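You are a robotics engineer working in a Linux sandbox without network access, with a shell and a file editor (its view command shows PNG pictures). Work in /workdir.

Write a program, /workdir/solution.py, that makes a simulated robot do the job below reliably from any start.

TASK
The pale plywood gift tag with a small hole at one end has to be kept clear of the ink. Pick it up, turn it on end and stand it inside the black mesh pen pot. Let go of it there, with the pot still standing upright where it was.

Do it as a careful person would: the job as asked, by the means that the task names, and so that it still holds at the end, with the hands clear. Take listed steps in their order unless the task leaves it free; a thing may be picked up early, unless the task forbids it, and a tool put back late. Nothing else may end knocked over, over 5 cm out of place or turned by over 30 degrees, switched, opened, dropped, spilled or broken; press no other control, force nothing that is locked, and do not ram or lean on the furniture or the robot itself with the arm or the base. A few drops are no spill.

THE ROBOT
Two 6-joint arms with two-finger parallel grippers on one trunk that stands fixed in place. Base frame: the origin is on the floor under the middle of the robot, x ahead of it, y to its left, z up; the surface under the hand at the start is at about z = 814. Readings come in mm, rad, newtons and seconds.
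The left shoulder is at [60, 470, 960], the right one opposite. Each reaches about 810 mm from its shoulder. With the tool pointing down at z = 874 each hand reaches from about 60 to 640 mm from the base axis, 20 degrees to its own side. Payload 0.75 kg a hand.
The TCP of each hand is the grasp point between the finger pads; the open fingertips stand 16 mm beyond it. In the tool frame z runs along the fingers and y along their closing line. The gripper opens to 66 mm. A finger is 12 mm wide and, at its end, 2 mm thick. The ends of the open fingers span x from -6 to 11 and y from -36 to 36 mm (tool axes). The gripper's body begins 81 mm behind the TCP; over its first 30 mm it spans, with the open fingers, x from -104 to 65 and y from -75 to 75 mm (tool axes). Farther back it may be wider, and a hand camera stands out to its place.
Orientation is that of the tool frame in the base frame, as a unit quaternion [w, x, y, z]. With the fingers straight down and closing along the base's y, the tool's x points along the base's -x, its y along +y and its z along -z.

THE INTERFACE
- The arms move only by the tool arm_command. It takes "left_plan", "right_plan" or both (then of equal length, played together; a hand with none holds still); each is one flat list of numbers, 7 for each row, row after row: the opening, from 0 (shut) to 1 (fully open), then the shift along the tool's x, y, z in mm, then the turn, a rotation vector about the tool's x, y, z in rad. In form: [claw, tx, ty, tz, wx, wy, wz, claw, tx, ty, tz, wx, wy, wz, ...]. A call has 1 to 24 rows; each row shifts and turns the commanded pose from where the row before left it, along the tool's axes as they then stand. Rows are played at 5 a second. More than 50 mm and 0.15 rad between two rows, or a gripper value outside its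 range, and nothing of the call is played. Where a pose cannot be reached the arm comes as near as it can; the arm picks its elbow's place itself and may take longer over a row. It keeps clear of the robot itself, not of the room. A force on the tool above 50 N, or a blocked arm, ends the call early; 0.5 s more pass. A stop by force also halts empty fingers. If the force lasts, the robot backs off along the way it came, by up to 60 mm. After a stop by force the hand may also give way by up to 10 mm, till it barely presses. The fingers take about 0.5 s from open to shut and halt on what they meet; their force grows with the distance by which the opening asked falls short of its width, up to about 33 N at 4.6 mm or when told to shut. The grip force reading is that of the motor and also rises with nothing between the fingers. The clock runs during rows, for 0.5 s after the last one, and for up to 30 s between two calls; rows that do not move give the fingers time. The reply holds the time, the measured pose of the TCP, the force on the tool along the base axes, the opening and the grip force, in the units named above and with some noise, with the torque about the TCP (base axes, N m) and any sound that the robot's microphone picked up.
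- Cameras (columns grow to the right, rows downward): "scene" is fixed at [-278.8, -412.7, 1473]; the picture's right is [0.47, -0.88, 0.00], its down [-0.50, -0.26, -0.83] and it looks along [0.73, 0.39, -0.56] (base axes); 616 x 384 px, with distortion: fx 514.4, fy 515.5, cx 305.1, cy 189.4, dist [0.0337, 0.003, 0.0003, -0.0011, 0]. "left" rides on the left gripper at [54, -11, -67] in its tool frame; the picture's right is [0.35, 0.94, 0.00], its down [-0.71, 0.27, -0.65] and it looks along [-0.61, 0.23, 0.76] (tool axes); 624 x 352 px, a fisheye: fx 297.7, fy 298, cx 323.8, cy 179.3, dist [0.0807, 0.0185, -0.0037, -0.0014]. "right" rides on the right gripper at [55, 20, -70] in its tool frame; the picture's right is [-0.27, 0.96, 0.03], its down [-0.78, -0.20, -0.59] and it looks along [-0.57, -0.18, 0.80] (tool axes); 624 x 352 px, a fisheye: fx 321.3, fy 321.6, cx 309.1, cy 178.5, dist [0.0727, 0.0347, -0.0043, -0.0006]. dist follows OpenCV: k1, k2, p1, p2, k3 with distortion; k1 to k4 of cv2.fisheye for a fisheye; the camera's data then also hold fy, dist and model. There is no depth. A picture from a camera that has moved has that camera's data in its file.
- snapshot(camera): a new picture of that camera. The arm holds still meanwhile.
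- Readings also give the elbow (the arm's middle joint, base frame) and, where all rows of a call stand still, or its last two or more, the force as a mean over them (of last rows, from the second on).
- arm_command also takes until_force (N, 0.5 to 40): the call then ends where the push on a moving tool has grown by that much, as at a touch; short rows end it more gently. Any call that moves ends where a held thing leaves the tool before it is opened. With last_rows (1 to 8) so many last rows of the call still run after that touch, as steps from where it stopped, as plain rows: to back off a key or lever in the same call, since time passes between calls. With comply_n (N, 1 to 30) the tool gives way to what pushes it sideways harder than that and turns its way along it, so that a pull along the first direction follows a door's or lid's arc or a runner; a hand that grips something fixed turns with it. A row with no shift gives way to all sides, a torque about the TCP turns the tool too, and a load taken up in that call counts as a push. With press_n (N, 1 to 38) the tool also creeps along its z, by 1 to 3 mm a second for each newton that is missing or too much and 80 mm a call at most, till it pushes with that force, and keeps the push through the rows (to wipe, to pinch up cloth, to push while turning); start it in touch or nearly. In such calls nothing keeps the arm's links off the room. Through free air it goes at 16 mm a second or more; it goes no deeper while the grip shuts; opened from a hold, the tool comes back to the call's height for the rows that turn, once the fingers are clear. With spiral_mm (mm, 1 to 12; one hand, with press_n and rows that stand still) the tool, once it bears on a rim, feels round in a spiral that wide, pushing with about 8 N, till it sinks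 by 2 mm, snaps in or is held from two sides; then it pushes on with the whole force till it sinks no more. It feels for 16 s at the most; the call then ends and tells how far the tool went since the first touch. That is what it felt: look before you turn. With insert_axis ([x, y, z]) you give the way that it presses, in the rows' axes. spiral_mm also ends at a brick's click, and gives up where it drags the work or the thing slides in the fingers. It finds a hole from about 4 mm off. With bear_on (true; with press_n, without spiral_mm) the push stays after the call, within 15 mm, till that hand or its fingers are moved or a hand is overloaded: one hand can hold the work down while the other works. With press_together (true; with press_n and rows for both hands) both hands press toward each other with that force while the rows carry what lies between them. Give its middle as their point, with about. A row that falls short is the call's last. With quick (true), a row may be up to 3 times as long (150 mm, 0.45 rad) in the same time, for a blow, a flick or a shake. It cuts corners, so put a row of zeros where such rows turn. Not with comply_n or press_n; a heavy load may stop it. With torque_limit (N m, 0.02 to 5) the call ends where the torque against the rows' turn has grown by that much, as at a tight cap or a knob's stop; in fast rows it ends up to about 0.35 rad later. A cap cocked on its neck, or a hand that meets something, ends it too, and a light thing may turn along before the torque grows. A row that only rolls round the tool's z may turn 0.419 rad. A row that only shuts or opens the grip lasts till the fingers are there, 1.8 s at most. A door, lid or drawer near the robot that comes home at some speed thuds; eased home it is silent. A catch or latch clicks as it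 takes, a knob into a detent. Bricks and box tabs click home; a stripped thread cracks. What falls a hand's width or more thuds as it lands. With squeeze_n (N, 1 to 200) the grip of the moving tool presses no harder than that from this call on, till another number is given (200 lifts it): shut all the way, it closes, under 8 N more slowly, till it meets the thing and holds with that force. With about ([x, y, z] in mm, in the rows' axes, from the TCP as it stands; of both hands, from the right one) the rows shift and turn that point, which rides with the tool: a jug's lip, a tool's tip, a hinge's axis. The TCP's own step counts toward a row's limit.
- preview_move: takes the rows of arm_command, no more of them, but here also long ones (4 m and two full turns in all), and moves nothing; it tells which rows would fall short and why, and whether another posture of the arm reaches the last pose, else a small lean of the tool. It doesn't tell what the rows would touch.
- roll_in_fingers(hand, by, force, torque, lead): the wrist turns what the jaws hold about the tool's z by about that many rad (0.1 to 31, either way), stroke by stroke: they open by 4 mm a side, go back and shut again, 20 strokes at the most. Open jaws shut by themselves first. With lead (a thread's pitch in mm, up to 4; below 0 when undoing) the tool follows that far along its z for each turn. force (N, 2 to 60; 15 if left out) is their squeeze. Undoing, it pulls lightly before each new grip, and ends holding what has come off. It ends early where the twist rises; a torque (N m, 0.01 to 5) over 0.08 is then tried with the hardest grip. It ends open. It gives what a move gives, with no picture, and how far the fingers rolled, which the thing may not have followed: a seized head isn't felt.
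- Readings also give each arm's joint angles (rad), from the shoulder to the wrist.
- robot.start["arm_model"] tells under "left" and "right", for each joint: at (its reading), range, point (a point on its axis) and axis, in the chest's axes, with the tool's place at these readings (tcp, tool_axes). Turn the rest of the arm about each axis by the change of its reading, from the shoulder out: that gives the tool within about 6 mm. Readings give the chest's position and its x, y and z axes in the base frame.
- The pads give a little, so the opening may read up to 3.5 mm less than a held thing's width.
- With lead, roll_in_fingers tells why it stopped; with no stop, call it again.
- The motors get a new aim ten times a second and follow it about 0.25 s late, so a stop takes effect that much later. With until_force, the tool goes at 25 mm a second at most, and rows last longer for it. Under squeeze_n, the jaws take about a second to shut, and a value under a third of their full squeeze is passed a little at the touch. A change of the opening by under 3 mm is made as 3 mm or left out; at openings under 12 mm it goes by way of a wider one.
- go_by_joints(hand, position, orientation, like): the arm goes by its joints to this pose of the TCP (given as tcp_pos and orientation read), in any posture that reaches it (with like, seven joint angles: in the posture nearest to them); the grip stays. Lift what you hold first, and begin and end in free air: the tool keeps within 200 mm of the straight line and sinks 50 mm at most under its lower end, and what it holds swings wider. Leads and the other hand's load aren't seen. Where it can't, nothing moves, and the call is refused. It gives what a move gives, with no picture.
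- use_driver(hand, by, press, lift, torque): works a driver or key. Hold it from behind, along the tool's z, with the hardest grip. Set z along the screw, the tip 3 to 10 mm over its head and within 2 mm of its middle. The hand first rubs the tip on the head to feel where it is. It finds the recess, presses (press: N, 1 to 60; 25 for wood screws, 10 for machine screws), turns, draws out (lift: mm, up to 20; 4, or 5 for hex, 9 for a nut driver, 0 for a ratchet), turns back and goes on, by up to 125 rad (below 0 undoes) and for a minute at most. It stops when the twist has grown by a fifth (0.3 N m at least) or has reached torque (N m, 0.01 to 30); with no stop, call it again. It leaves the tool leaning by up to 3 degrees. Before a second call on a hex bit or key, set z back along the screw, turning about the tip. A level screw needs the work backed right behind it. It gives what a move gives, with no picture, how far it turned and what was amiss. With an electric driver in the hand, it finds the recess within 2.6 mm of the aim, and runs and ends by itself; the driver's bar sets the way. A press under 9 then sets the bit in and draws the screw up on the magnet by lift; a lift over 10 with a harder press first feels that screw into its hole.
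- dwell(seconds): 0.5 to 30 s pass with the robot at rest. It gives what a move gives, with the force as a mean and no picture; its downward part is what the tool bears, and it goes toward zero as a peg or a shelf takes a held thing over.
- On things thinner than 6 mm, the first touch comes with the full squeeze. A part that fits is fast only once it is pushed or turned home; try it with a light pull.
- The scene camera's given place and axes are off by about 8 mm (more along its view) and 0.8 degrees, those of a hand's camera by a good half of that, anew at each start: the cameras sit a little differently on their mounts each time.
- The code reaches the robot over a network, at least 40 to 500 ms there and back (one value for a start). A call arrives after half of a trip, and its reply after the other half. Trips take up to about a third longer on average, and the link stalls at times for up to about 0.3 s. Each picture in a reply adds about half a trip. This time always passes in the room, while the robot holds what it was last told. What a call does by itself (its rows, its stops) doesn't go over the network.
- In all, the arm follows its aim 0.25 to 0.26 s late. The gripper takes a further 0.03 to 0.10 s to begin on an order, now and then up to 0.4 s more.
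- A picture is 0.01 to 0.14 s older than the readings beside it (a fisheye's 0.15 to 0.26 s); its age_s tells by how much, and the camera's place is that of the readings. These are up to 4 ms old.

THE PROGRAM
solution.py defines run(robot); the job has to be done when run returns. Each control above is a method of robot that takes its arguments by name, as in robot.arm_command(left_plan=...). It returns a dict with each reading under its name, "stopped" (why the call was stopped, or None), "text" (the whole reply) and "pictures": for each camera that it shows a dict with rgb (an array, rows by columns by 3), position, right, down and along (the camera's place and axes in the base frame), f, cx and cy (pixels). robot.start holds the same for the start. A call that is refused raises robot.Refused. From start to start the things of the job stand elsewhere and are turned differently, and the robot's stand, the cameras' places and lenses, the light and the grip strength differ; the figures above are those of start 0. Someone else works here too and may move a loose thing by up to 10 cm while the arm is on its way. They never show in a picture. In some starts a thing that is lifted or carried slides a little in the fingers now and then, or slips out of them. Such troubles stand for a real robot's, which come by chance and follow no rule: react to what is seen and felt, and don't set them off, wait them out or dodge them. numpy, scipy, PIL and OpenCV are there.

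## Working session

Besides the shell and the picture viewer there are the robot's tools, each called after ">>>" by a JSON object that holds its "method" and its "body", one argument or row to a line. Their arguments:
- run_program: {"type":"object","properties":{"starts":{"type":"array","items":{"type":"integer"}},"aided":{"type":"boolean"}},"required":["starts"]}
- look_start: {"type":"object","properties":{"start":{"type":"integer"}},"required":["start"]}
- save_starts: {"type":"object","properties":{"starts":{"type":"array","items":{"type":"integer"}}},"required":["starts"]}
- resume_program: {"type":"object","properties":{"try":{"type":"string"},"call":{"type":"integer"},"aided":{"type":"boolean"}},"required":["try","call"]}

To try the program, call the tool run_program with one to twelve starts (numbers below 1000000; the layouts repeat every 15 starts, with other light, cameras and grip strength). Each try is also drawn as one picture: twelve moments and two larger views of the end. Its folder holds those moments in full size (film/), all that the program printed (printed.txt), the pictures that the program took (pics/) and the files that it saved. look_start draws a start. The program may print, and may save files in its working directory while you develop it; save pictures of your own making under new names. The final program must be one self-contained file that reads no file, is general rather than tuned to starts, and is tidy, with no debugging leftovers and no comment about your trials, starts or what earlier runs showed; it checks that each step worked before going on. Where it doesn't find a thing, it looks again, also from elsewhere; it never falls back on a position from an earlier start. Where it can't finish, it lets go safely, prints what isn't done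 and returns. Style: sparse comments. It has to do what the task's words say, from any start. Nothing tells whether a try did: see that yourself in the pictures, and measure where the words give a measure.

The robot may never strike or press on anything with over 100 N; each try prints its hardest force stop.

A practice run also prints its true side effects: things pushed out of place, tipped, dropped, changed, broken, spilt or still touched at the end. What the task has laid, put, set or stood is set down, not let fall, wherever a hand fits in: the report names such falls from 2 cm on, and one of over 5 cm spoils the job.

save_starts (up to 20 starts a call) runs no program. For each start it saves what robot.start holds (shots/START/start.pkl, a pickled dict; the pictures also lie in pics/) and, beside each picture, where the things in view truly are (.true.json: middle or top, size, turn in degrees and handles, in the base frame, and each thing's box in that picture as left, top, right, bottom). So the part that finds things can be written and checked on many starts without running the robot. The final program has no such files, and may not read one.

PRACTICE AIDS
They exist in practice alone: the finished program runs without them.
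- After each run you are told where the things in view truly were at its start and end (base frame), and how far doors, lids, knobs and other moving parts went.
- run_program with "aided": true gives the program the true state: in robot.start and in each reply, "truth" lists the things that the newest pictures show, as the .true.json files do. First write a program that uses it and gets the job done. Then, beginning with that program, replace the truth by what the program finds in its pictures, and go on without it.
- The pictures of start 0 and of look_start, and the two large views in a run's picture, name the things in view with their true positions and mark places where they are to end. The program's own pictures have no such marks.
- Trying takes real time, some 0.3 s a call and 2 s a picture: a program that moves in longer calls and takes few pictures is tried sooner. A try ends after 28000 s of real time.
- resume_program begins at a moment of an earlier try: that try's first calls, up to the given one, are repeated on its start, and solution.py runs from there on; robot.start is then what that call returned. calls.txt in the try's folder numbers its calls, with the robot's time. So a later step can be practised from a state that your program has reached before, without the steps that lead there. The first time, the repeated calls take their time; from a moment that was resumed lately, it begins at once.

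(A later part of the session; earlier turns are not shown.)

>>> {"method": "run_program", "body": {
  "starts": [160,161,162,163,164,165,166,167,168,169,170,171]
}}

```text
start 160: the program ran to its end; ended at 125 s after 57 calls; force stops 0; side effects: none; picture: runs/030_start160/film.png
truly, at the start (base frame, mm): plywood gift tag middle [350.0, -20.0, 734.0], turned -150.0 degrees; pen pot middle [298.0, -135.0, 780.0], turned -46.0 degrees; wooden heart stamp middle [389.0, 127.0, 743.0], turned -150.0 degrees; long acrylic block middle [544.0, -384.0, 744.0], turned -101.0 degrees; poppy field cling stamp middle [544.0, -384.0, 734.0], turned 79.0 degrees
truly, at the end (base frame, mm): plywood gift tag middle [300.0, -133.0, 780.0], turned 145.0 degrees; pen pot middle [300.0, -133.0, 780.0], turned -46.0 degrees; stamp cleaner spray trigger middle [513.0, -691.0, 907.0], turned to -0.0 degrees (shut 0.0, open 20.0); long acrylic block middle [544.0, -384.0, 744.0], turned -101.0 degrees; poppy field cling stamp middle [544.0, -384.0, 734.0], turned 79.0 degrees; stamp scrub pad middle [488.0, -554.0, 740.0], turned -110.0 degrees
truly, parts that move: stamp cleaner spray trigger turns from 0 (shut) to 20 (open) degrees: -0 at the start, -0 to -0 on the way, -0 at the end; poppy stamp case lid turns from 0 (shut) to 184 (open) degrees: -0 at the start, -0 to -0 on the way, -0 at the end; plate of the stamping platform turns from 0 (shut) to 108 (open) degrees: -0.2 at the start, -0.2 to -0.2 on the way, -0.2 at the end
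The tag stands in the pen pot.

start 161: the program ran to its end; ended at 126 s after 56 calls; force stops 0; side effects: none; picture: runs/030_start161/film.png
truly, at the start (base frame, mm): plywood gift tag middle [351.0, 117.0, 801.0], turned -75.0 degrees; pen pot middle [337.0, -19.0, 850.0], turned -147.0 degrees; wooden heart stamp middle [433.0, 273.0, 811.0], turned -65.0 degrees
truly, at the end (base frame, mm): plywood gift tag middle [342.0, -22.0, 850.0], turned -32.0 degrees; pen pot middle [337.0, -19.0, 850.0], turned -147.0 degrees; stamp cleaner spray trigger middle [473.0, -642.0, 987.0], turned to -0.0 degrees (shut 0.0, open 20.0); wooden heart stamp middle [433.0, 273.0, 811.0], turned -65.0 degrees; stamp cleaner spray middle [500.0, -659.0, 916.0], turned -32.0 degrees; long acrylic block middle [641.0, -356.0, 811.0], turned -91.0 degrees; stamp scrub pad middle [597.0, -543.0, 807.0], turned -97.0 degrees; poppy field cling stamp middle [641.0, -356.0, 801.0], turned 89.0 degrees
truly, parts that move: stamp cleaner spray trigger turns from 0 (shut) to 20 (open) degrees: -0 at the start, -0 to -0 on the way, -0 at the end
The tag stands in the pen pot.

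start 162: the program ran to its end; ended at 137 s after 61 calls; force stops 0; side effects: none; picture: runs/030_start162/film.png
truly, at the start (base frame, mm): plywood gift tag middle [331.0, 185.0, 786.0], turned -156.0 degrees; pen pot middle [351.0, -38.0, 835.0], turned -48.0 degrees; wooden heart stamp middle [481.0, 266.0, 796.0], turned -91.0 degrees
truly, at the end (base frame, mm): plywood gift tag middle [353.0, -39.0, 835.0], turned -34.0 degrees; pen pot middle [351.0, -38.0, 835.0], turned -48.0 degrees; wooden heart stamp middle [481.0, 266.0, 796.0], turned -91.0 degrees; stamp cleaner spray trigger middle [646.0, -611.0, 971.0], turned to -0.0 degrees (shut 0.0, open 20.0); stamp scrub pad middle [589.0, -433.0, 791.0], turned -43.0 degrees
truly, parts that move: stamp cleaner spray trigger turns from 0 (shut) to 20 (open) degrees: -0 at the start, -0 to -0 on the way, -0 at the end; poppy stamp case lid turns from 0 (shut) to 184 (open) degrees: -0 at the start, -0 to -0 on the way, -0 at the end
The tag stands in the pen pot.

start 163: the program ran to its end; ended at 262 s after 120 calls; force stops 0; side effects: none; picture: runs/030_start163/film.png
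truly, at the start (base frame, mm): plywood gift tag middle [437.0, 23.0, 711.0], turned -109.0 degrees; pen pot middle [358.0, -213.0, 755.0], turned 15.0 degrees; wooden heart stamp middle [458.0, 156.0, 720.0], turned -71.0 degrees; grid paper middle [671.0, 15.0, 712.0], its own corners [[562.0, 227.0, 712.0], [523.0, -171.0, 712.0], [780.0, -197.0, 712.0], [820.0, 201.0, 712.0]], 100% lying open; white card strip middle [686.0, 11.0, 714.0], its own corners [[668.0, 79.0, 715.0], [652.0, -50.0, 714.0], [705.0, -56.0, 715.0], [720.0, 73.0, 715.0]], 100% lying open; folded white card base middle [691.0, 36.0, 713.0], its own corners [[650.0, 105.0, 714.0], [637.0, -24.0, 714.0], [637.0, -24.0, 713.0], [650.0, 105.0, 713.0]], 52% lying open; long acrylic block middle [579.0, -364.0, 721.0], turned -87.0 degrees
truly, at the end (base frame, mm): plywood gift tag middle [362.0, -213.0, 755.0], turned 130.0 degrees; pen pot middle [360.0, -212.0, 755.0], turned 15.0 degrees; stamp cleaner spray trigger middle [503.0, -638.0, 877.0], turned to -0.0 degrees (shut 0.0, open 20.0)
truly, parts that move: stamp cleaner spray trigger turns from 0 (shut) to 20 (open) degrees: -0 at the start, -0 to -0 on the way, -0 at the end; poppy stamp case lid turns from 0 (shut) to 184 (open) degrees: -0 at the start, -0 to -0 on the way, -0 at the end; plate of the stamping platform turns from 0 (shut) to 108 (open) degrees: -0.2 at the start, -0.2 to -0.2 on the way, -0.2 at the end
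Setback: the tag has moved
Setback: stopped in row 5 (left hand): the held thing left the tool; the commanded pose is now the measured one
The tag stands in the pen pot.

start 164: the program ran to its end; ended at 125 s after 55 calls; force stops 0; side effects: none; picture: runs/030_start164/film.png
truly, at the start (base frame, mm): plywood gift tag middle [285.0, 94.0, 738.0], turned 3.0 degrees; pen pot middle [340.0, -126.0, 783.0], turned -152.0 degrees; wooden heart stamp middle [448.0, 139.0, 747.0], turned -142.0 degrees; long acrylic block middle [580.0, -357.0, 748.0], turned -117.0 degrees; poppy field cling stamp middle [580.0, -357.0, 738.0], turned 63.0 degrees; grid paper middle [662.0, 28.0, 739.0], its own corners [[540.0, 243.0, 739.0], [517.0, -172.0, 739.0], [785.0, -187.0, 739.0], [808.0, 228.0, 739.0]], 100% lying open; white card strip middle [678.0, 25.0, 741.0], its own corners [[656.0, 94.0, 742.0], [646.0, -40.0, 741.0], [700.0, -44.0, 741.0], [711.0, 90.0, 742.0]], 100% lying open; folded white card base middle [681.0, 50.0, 740.0], its own corners [[636.0, 120.0, 741.0], [628.0, -14.0, 741.0], [628.0, -14.0, 740.0], [636.0, 120.0, 740.0]], 52% lying open
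truly, at the end (base frame, mm): plywood gift tag middle [340.0, -123.0, 783.0], turned -39.0 degrees; pen pot middle [340.0, -126.0, 783.0], turned -152.0 degrees; stamp cleaner spray trigger middle [458.0, -662.0, 909.0], turned to -0.0 degrees (shut 0.0, open 20.0); long acrylic block middle [580.0, -357.0, 748.0], turned -117.0 degrees; poppy field cling stamp middle [580.0, -357.0, 738.0], turned 63.0 degrees; stamp cleaner spray middle [484.0, -677.0, 844.0], turned -30.0 degrees
truly, parts that move: stamp cleaner spray trigger turns from 0 (shut) to 20 (open) degrees: -0 at the start, -0 to -0 on the way, -0 at the end; poppy stamp case lid turns from 0 (shut) to 184 (open) degrees: -0 at the start, -0 to -0 on the way, -0 at the end; plate of the stamping platform turns from 0 (shut) to 108 (open) degrees: -0.2 at the start, -0.2 to -0.2 on the way, -0.2 at the end
The tag stands in the pen pot.

start 165: the program ran to its end; ended at 204 s after 82 calls; force stops 0; side effects: none; picture: runs/030_start165/film.png
truly, at the start (base frame, mm): plywood gift tag middle [395.0, -38.0, 817.0], turned -155.0 degrees; pen pot middle [272.0, -187.0, 867.0], turned -6.0 degrees; long acrylic block middle [590.0, -361.0, 827.0], turned -85.0 degrees; poppy field cling stamp middle [590.0, -362.0, 816.0], turned 95.0 degrees
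truly, at the end (base frame, mm): plywood gift tag middle [274.0, -186.0, 867.0], turned -38.0 degrees; pen pot middle [272.0, -187.0, 867.0], turned -6.0 degrees; long acrylic block middle [590.0, -361.0, 827.0], turned -85.0 degrees; wooden heart stamp middle [434.0, 182.0, 827.0], turned -89.0 degrees; poppy field cling stamp middle [590.0, -362.0, 816.0], turned 95.0 degrees; stamp cleaner spray trigger middle [566.0, -707.0, 1007.0], turned to -0.0 degrees (shut 0.0, open 20.0); stamp scrub pad middle [561.0, -553.0, 822.0], turned -81.0 degrees; wheat ear cling stamp middle [688.0, 297.0, 822.0], turned 10.0 degrees
truly, parts that move: stamp cleaner spray trigger turns from 0 (shut) to 20 (open) degrees: -0 at the start, -0 to -0 on the way, -0 at the end
The tag stands in the pen pot.

start 166: the program ran to its end; ended at 229 s after 103 calls; force stops 0; side effects: none; picture: runs/030_start166/film.png
truly, at the start (base frame, mm): plywood gift tag middle [400.0, 29.0, 787.0], turned -22.0 degrees; pen pot middle [471.0, -103.0, 835.0], turned 29.0 degrees; wooden heart stamp middle [386.0, 162.0, 796.0], turned -64.0 degrees
truly, at the end (base frame, mm): plywood gift tag middle [474.0, -102.0, 835.0], turned 132.0 degrees; pen pot middle [471.0, -103.0, 835.0], turned 29.0 degrees; wooden heart stamp middle [386.0, 162.0, 796.0], turned -64.0 degrees; long acrylic block middle [650.0, -405.0, 797.0], turned -32.0 degrees; poppy field cling stamp middle [650.0, -405.0, 786.0], turned 148.0 degrees
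truly, parts that move: plate of the stamping platform turns from 0 (shut) to 108 (open) degrees: -0.2 at the start, -0.2 to -0.2 on the way, -0.2 at the end; poppy stamp case lid turns from 0 (shut) to 184 (open) degrees: -0 at the start, -0 to -0 on the way, -0 at the end
Setback: stopped in row 11 (left hand): the held thing left the tool; the commanded pose is now the measured one
Setback: the tag isn't seen where it was
The tag stands in the pen pot.

start 167: the program ran to its end; ended at 168 s after 65 calls; force stops 0; side effects: none; picture: runs/030_start167/film.png
truly, at the start (base frame, mm): plywood gift tag middle [434.0, 93.0, 797.0], turned 31.0 degrees; pen pot middle [501.0, -51.0, 846.0], turned -116.0 degrees; wooden heart stamp middle [386.0, 268.0, 807.0], turned -96.0 degrees
truly, at the end (base frame, mm): plywood gift tag middle [503.0, -49.0, 846.0], turned 134.0 degrees; pen pot middle [501.0, -51.0, 846.0], turned -116.0 degrees; wooden heart stamp middle [386.0, 268.0, 807.0], turned -96.0 degrees; long acrylic block middle [638.0, -309.0, 807.0], turned -64.0 degrees; poppy field cling stamp middle [638.0, -310.0, 797.0], turned 116.0 degrees
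truly, parts that move: stamp cleaner spray trigger turns from 0 (shut) to 20 (open) degrees: -0 at the start, -0 to -0 on the way, -0 at the end; poppy stamp case lid turns from 0 (shut) to 184 (open) degrees: -0 at the start, -0 to -0 on the way, -0 at the end; plate of the stamping platform turns from 0 (shut) to 108 (open) degrees: -0.2 at the start, -0.2 to -0.2 on the way, -0.2 at the end
The tag stands in the pen pot.

start 168: the program ran to its end; ended at 131 s after 56 calls; force stops 0; side effects: none; picture: runs/030_start168/film.png
truly, at the start (base frame, mm): plywood gift tag middle [330.0, 117.0, 710.0], turned -176.0 degrees; pen pot middle [386.0, -14.0, 753.0], turned -101.0 degrees; wooden heart stamp middle [380.0, 256.0, 719.0], turned -65.0 degrees; long acrylic block middle [504.0, -310.0, 719.0], turned -57.0 degrees; poppy field cling stamp middle [504.0, -310.0, 710.0], turned 123.0 degrees
truly, at the end (base frame, mm): plywood gift tag middle [387.0, -11.0, 753.0], turned 144.0 degrees; pen pot middle [386.0, -14.0, 753.0], turned -101.0 degrees; stamp cleaner spray trigger middle [503.0, -617.0, 874.0], turned to -0.0 degrees (shut 0.0, open 20.0); wooden heart stamp middle [380.0, 256.0, 719.0], turned -65.0 degrees; stamp scrub pad middle [467.0, -471.0, 715.0], turned -53.0 degrees; long acrylic block middle [504.0, -310.0, 719.0], turned -57.0 degrees
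truly, parts that move: stamp cleaner spray trigger turns from 0 (shut) to 20 (open) degrees: -0 at the start, -0 to -0 on the way, -0 at the end; poppy stamp case lid turns from 0 (shut) to 184 (open) degrees: -0 at the start, -0 to -0 on the way, -0 at the end; plate of the stamping platform turns from 0 (shut) to 108 (open) degrees: -0.2 at the start, -0.2 to -0.2 on the way, -0.2 at the end
The tag stands in the pen pot.

start 169: the program ran to its end; ended at 235 s after 89 calls; force stops 0; side effects: none; picture: runs/030_start169/film.png
truly, at the start (base frame, mm): plywood gift tag middle [323.0, 76.0, 714.0], turned -17.0 degrees; pen pot middle [345.0, -32.0, 758.0], turned -131.0 degrees; wooden heart stamp middle [351.0, 223.0, 723.0], turned -126.0 degrees; grid paper middle [618.0, 191.0, 715.0], its own corners [[468.0, 376.0, 715.0], [510.0, -21.0, 715.0], [767.0, 6.0, 715.0], [726.0, 403.0, 715.0]], 100% lying open; long acrylic block middle [531.0, -215.0, 723.0], turned -119.0 degrees; white card strip middle [633.0, 191.0, 717.0], its own corners [[601.0, 253.0, 717.0], [612.0, 124.0, 717.0], [665.0, 128.0, 717.0], [654.0, 257.0, 717.0]], 100% lying open; folded white card base middle [632.0, 215.0, 716.0], its own corners [[579.0, 275.0, 717.0], [592.0, 146.0, 717.0], [592.0, 146.0, 715.0], [578.0, 275.0, 715.0]], 52% lying open; poppy field cling stamp middle [531.0, -215.0, 714.0], turned 61.0 degrees; black cutting mat middle [676.0, 193.0, 714.0], turned -84.0 degrees; poppy stamp case lid middle [656.0, 383.0, 728.0], turned to -0.0 degrees (shut 0.0, open 184.0)
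truly, at the end (base frame, mm): plywood gift tag middle [347.0, -28.0, 758.0], turned 146.0 degrees; pen pot middle [346.0, -30.0, 758.0], turned -132.0 degrees; stamp cleaner spray trigger middle [532.0, -463.0, 879.0], turned to -0.0 degrees (shut 0.0, open 20.0); stamp cleaner spray middle [547.0, -488.0, 816.0], turned -59.0 degrees; wooden heart stamp middle [351.0, 223.0, 723.0], turned -126.0 degrees
truly, parts that move: poppy stamp case lid turns from 0 (shut) to 184 (open) degrees: -0 at the start, -0 to -0 on the way, -0 at the end; stamp cleaner spray trigger turns from 0 (shut) to 20 (open) degrees: -0 at the start, -0 to -0 on the way, -0 at the end
Setback: the tag isn't seen where it was
The tag stands in the pen pot.

start 170: the program ran to its end; ended at 131 s after 58 calls; force stops 0; side effects: none; picture: runs/030_start170/film.png
truly, at the start (base frame, mm): plywood gift tag middle [428.0, 41.0, 726.0], turned 156.0 degrees; pen pot middle [434.0, -177.0, 771.0], turned -48.0 degrees; wooden heart stamp middle [509.0, 198.0, 735.0], turned -59.0 degrees; long acrylic block middle [546.0, -297.0, 736.0], turned -59.0 degrees; poppy field cling stamp middle [546.0, -297.0, 726.0], turned 121.0 degrees; stamp cleaner spray trigger middle [464.0, -574.0, 896.0], turned to -0.0 degrees (shut 0.0, open 20.0)
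truly, at the end (base frame, mm): plywood gift tag middle [435.0, -175.0, 771.0], turned -52.0 degrees; pen pot middle [434.0, -177.0, 771.0], turned -48.0 degrees; stamp cleaner spray trigger middle [464.0, -574.0, 896.0], turned to -0.0 degrees (shut 0.0, open 20.0); stamp cleaner spray middle [486.0, -593.0, 831.0], turned -41.0 degrees; long acrylic block middle [546.0, -297.0, 736.0], turned -59.0 degrees
truly, parts that move: stamp cleaner spray trigger turns from 0 (shut) to 20 (open) degrees: -0 at the start, -0 to -0 on the way, -0 at the end; poppy stamp case lid turns from 0 (shut) to 184 (open) degrees: -0 at the start, -0 to -0 on the way, -0 at the end
The tag stands in the pen pot.

start 171: the program ran to its end; ended at 138 s after 55 calls; force stops 0; side effects: none; picture: runs/030_start171/film.png
truly, at the start (base frame, mm): plywood gift tag middle [433.0, -16.0, 719.0], turned 89.0 degrees; pen pot middle [348.0, -126.0, 763.0], turned -121.0 degrees; long acrylic block middle [535.0, -332.0, 728.0], turned -53.0 degrees; poppy field cling stamp middle [535.0, -332.0, 718.0], turned 127.0 degrees; wooden heart stamp middle [448.0, 150.0, 727.0], turned -132.0 degrees; stamp scrub pad middle [582.0, -527.0, 724.0], turned -98.0 degrees
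truly, at the end (base frame, mm): plywood gift tag middle [352.0, -126.0, 763.0], turned 173.0 degrees; pen pot middle [348.0, -126.0, 763.0], turned -121.0 degrees; stamp cleaner spray trigger middle [556.0, -653.0, 888.0], turned to -0.0 degrees (shut 0.0, open 20.0); long acrylic block middle [535.0, -332.0, 728.0], turned -53.0 degrees
truly, parts that move: stamp cleaner spray trigger turns from 0 (shut) to 20 (open) degrees: -0 at the start, -0 to -0 on the way, -0 at the end; poppy stamp case lid turns from 0 (shut) to 184 (open) degrees: -0 at the start, -0 to -0 on the way, -0 at the end; plate of the stamping platform turns from 0 (shut) to 108 (open) degrees: -0.2 at the start, -0.2 to -0.2 on the way, -0.2 at the end
The tag stands in the pen pot.
```

```bash
cd /workdir && md5sum solution.py && python3 - <<'EOF'
import glob,cv2,numpy as np
ims=[]
for d in sorted(glob.glob('runs/030_*')):
    f=sorted(glob.glob(d+'/pics/*.png')+glob.glob(d+'/pics/*.jpg'))[-1]
    im=cv2.resize(cv2.imread(f),(624,352))[:260,130:520].copy()
    cv2.putText(im,d[-3:]+' '+f.split('/')[-1],(4,252),0,0.55,(0,0,255),2); ims.append(im)
cv2.imwrite('pics/ends030.png',np.vstack([np.hstack(ims[i:i+4]) for i in (0,4,8)]))
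cv2.imwrite('pics/slips030.png',np.vstack([cv2.imread(f'runs/030_start{k}/film.png')[:600] for k in (163,166)]))
EOF
```

```text
4a60adb724b20b232327339bb2ffd140  solution.py
```

View /workdir/pics/ends030.png

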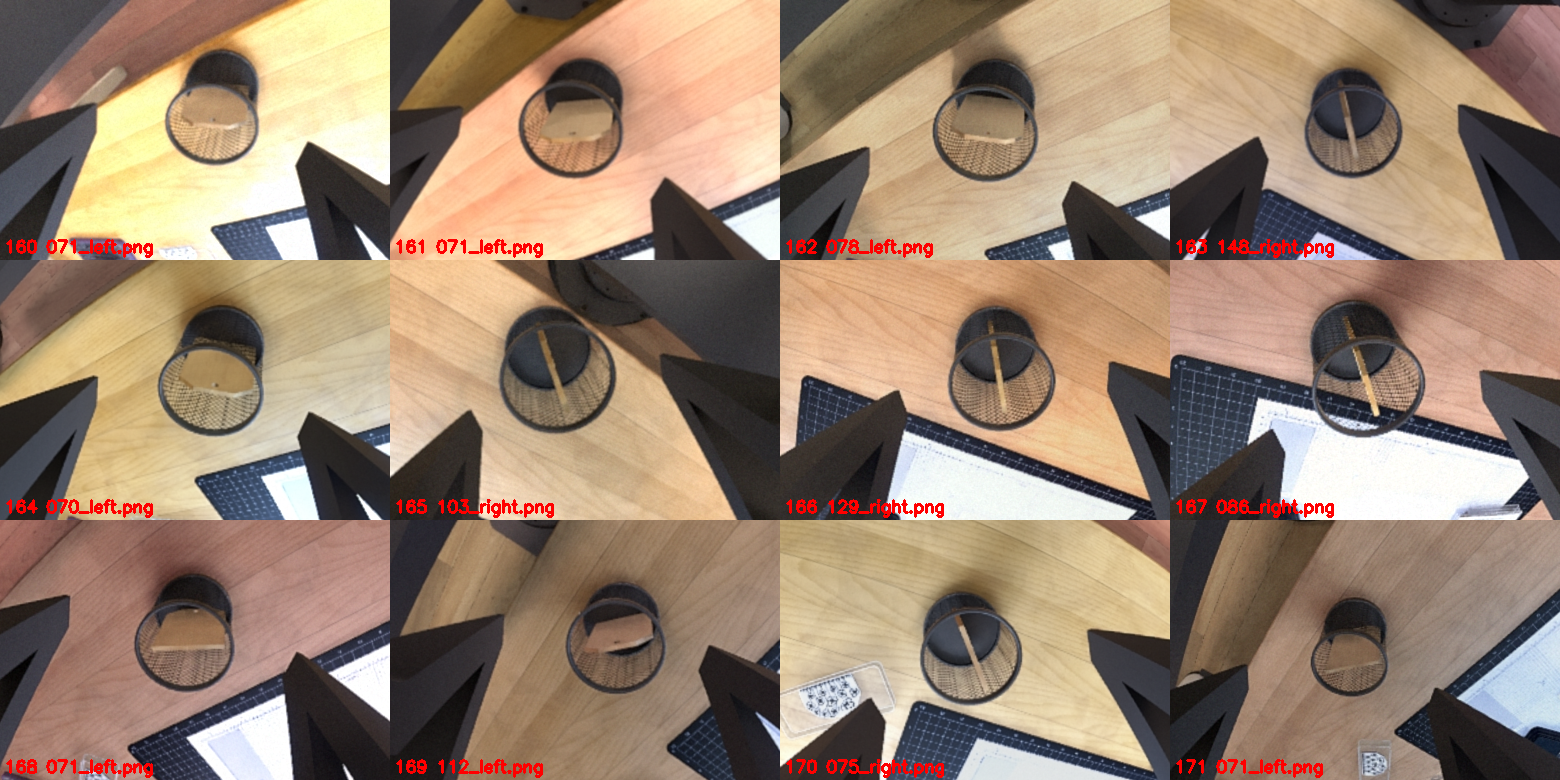

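View /workdir/pics/slips030.png

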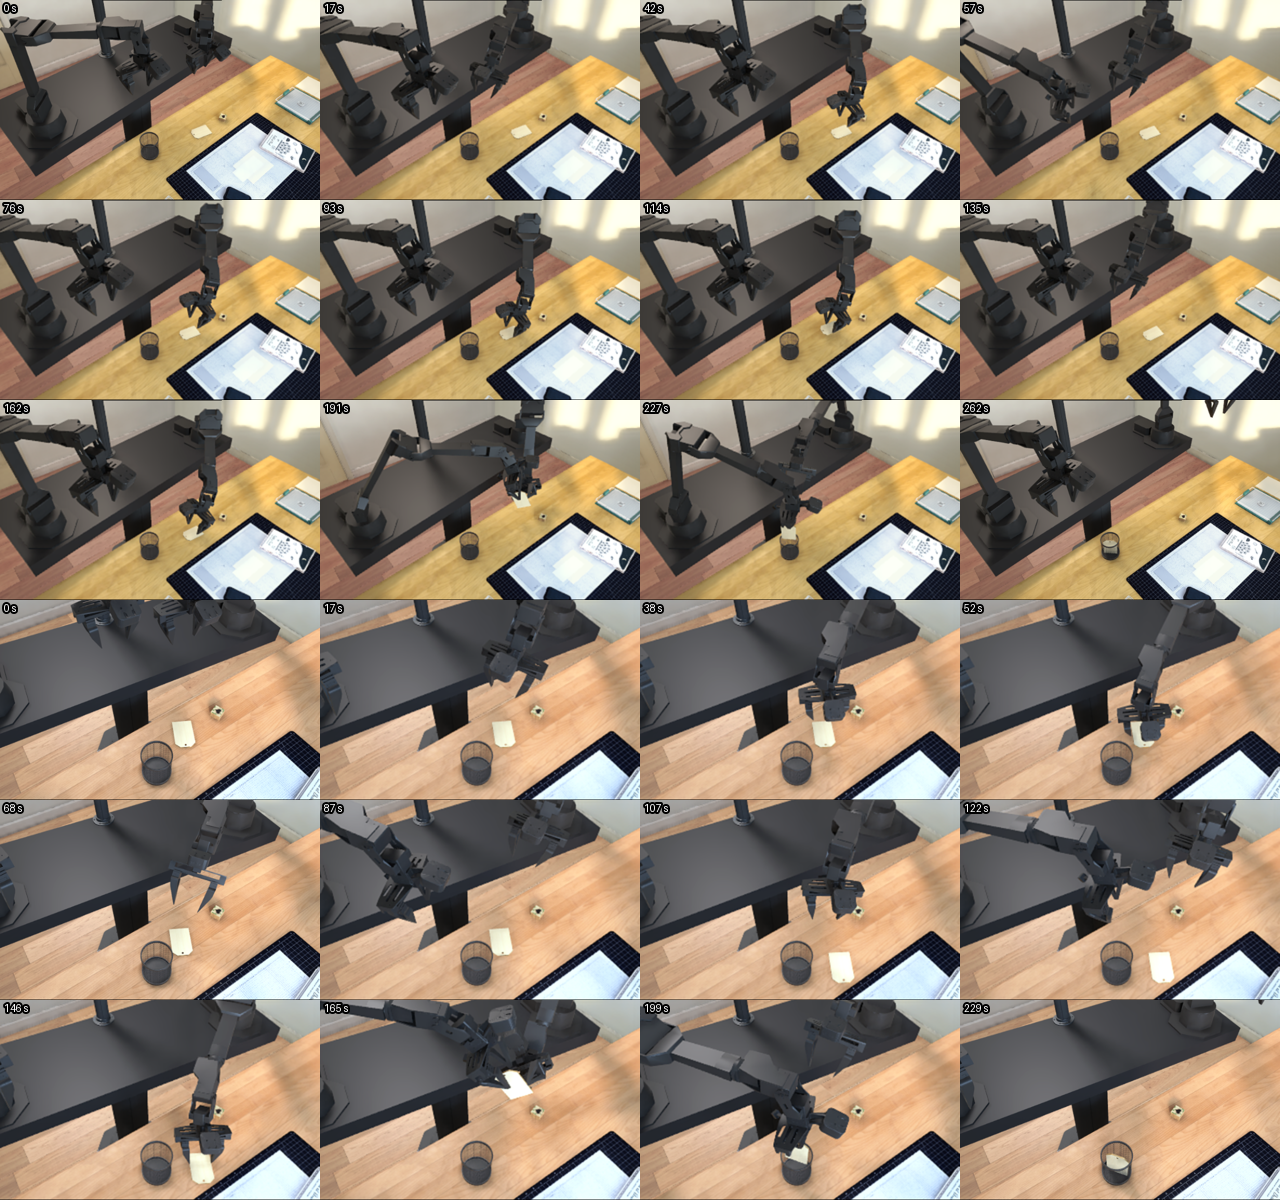

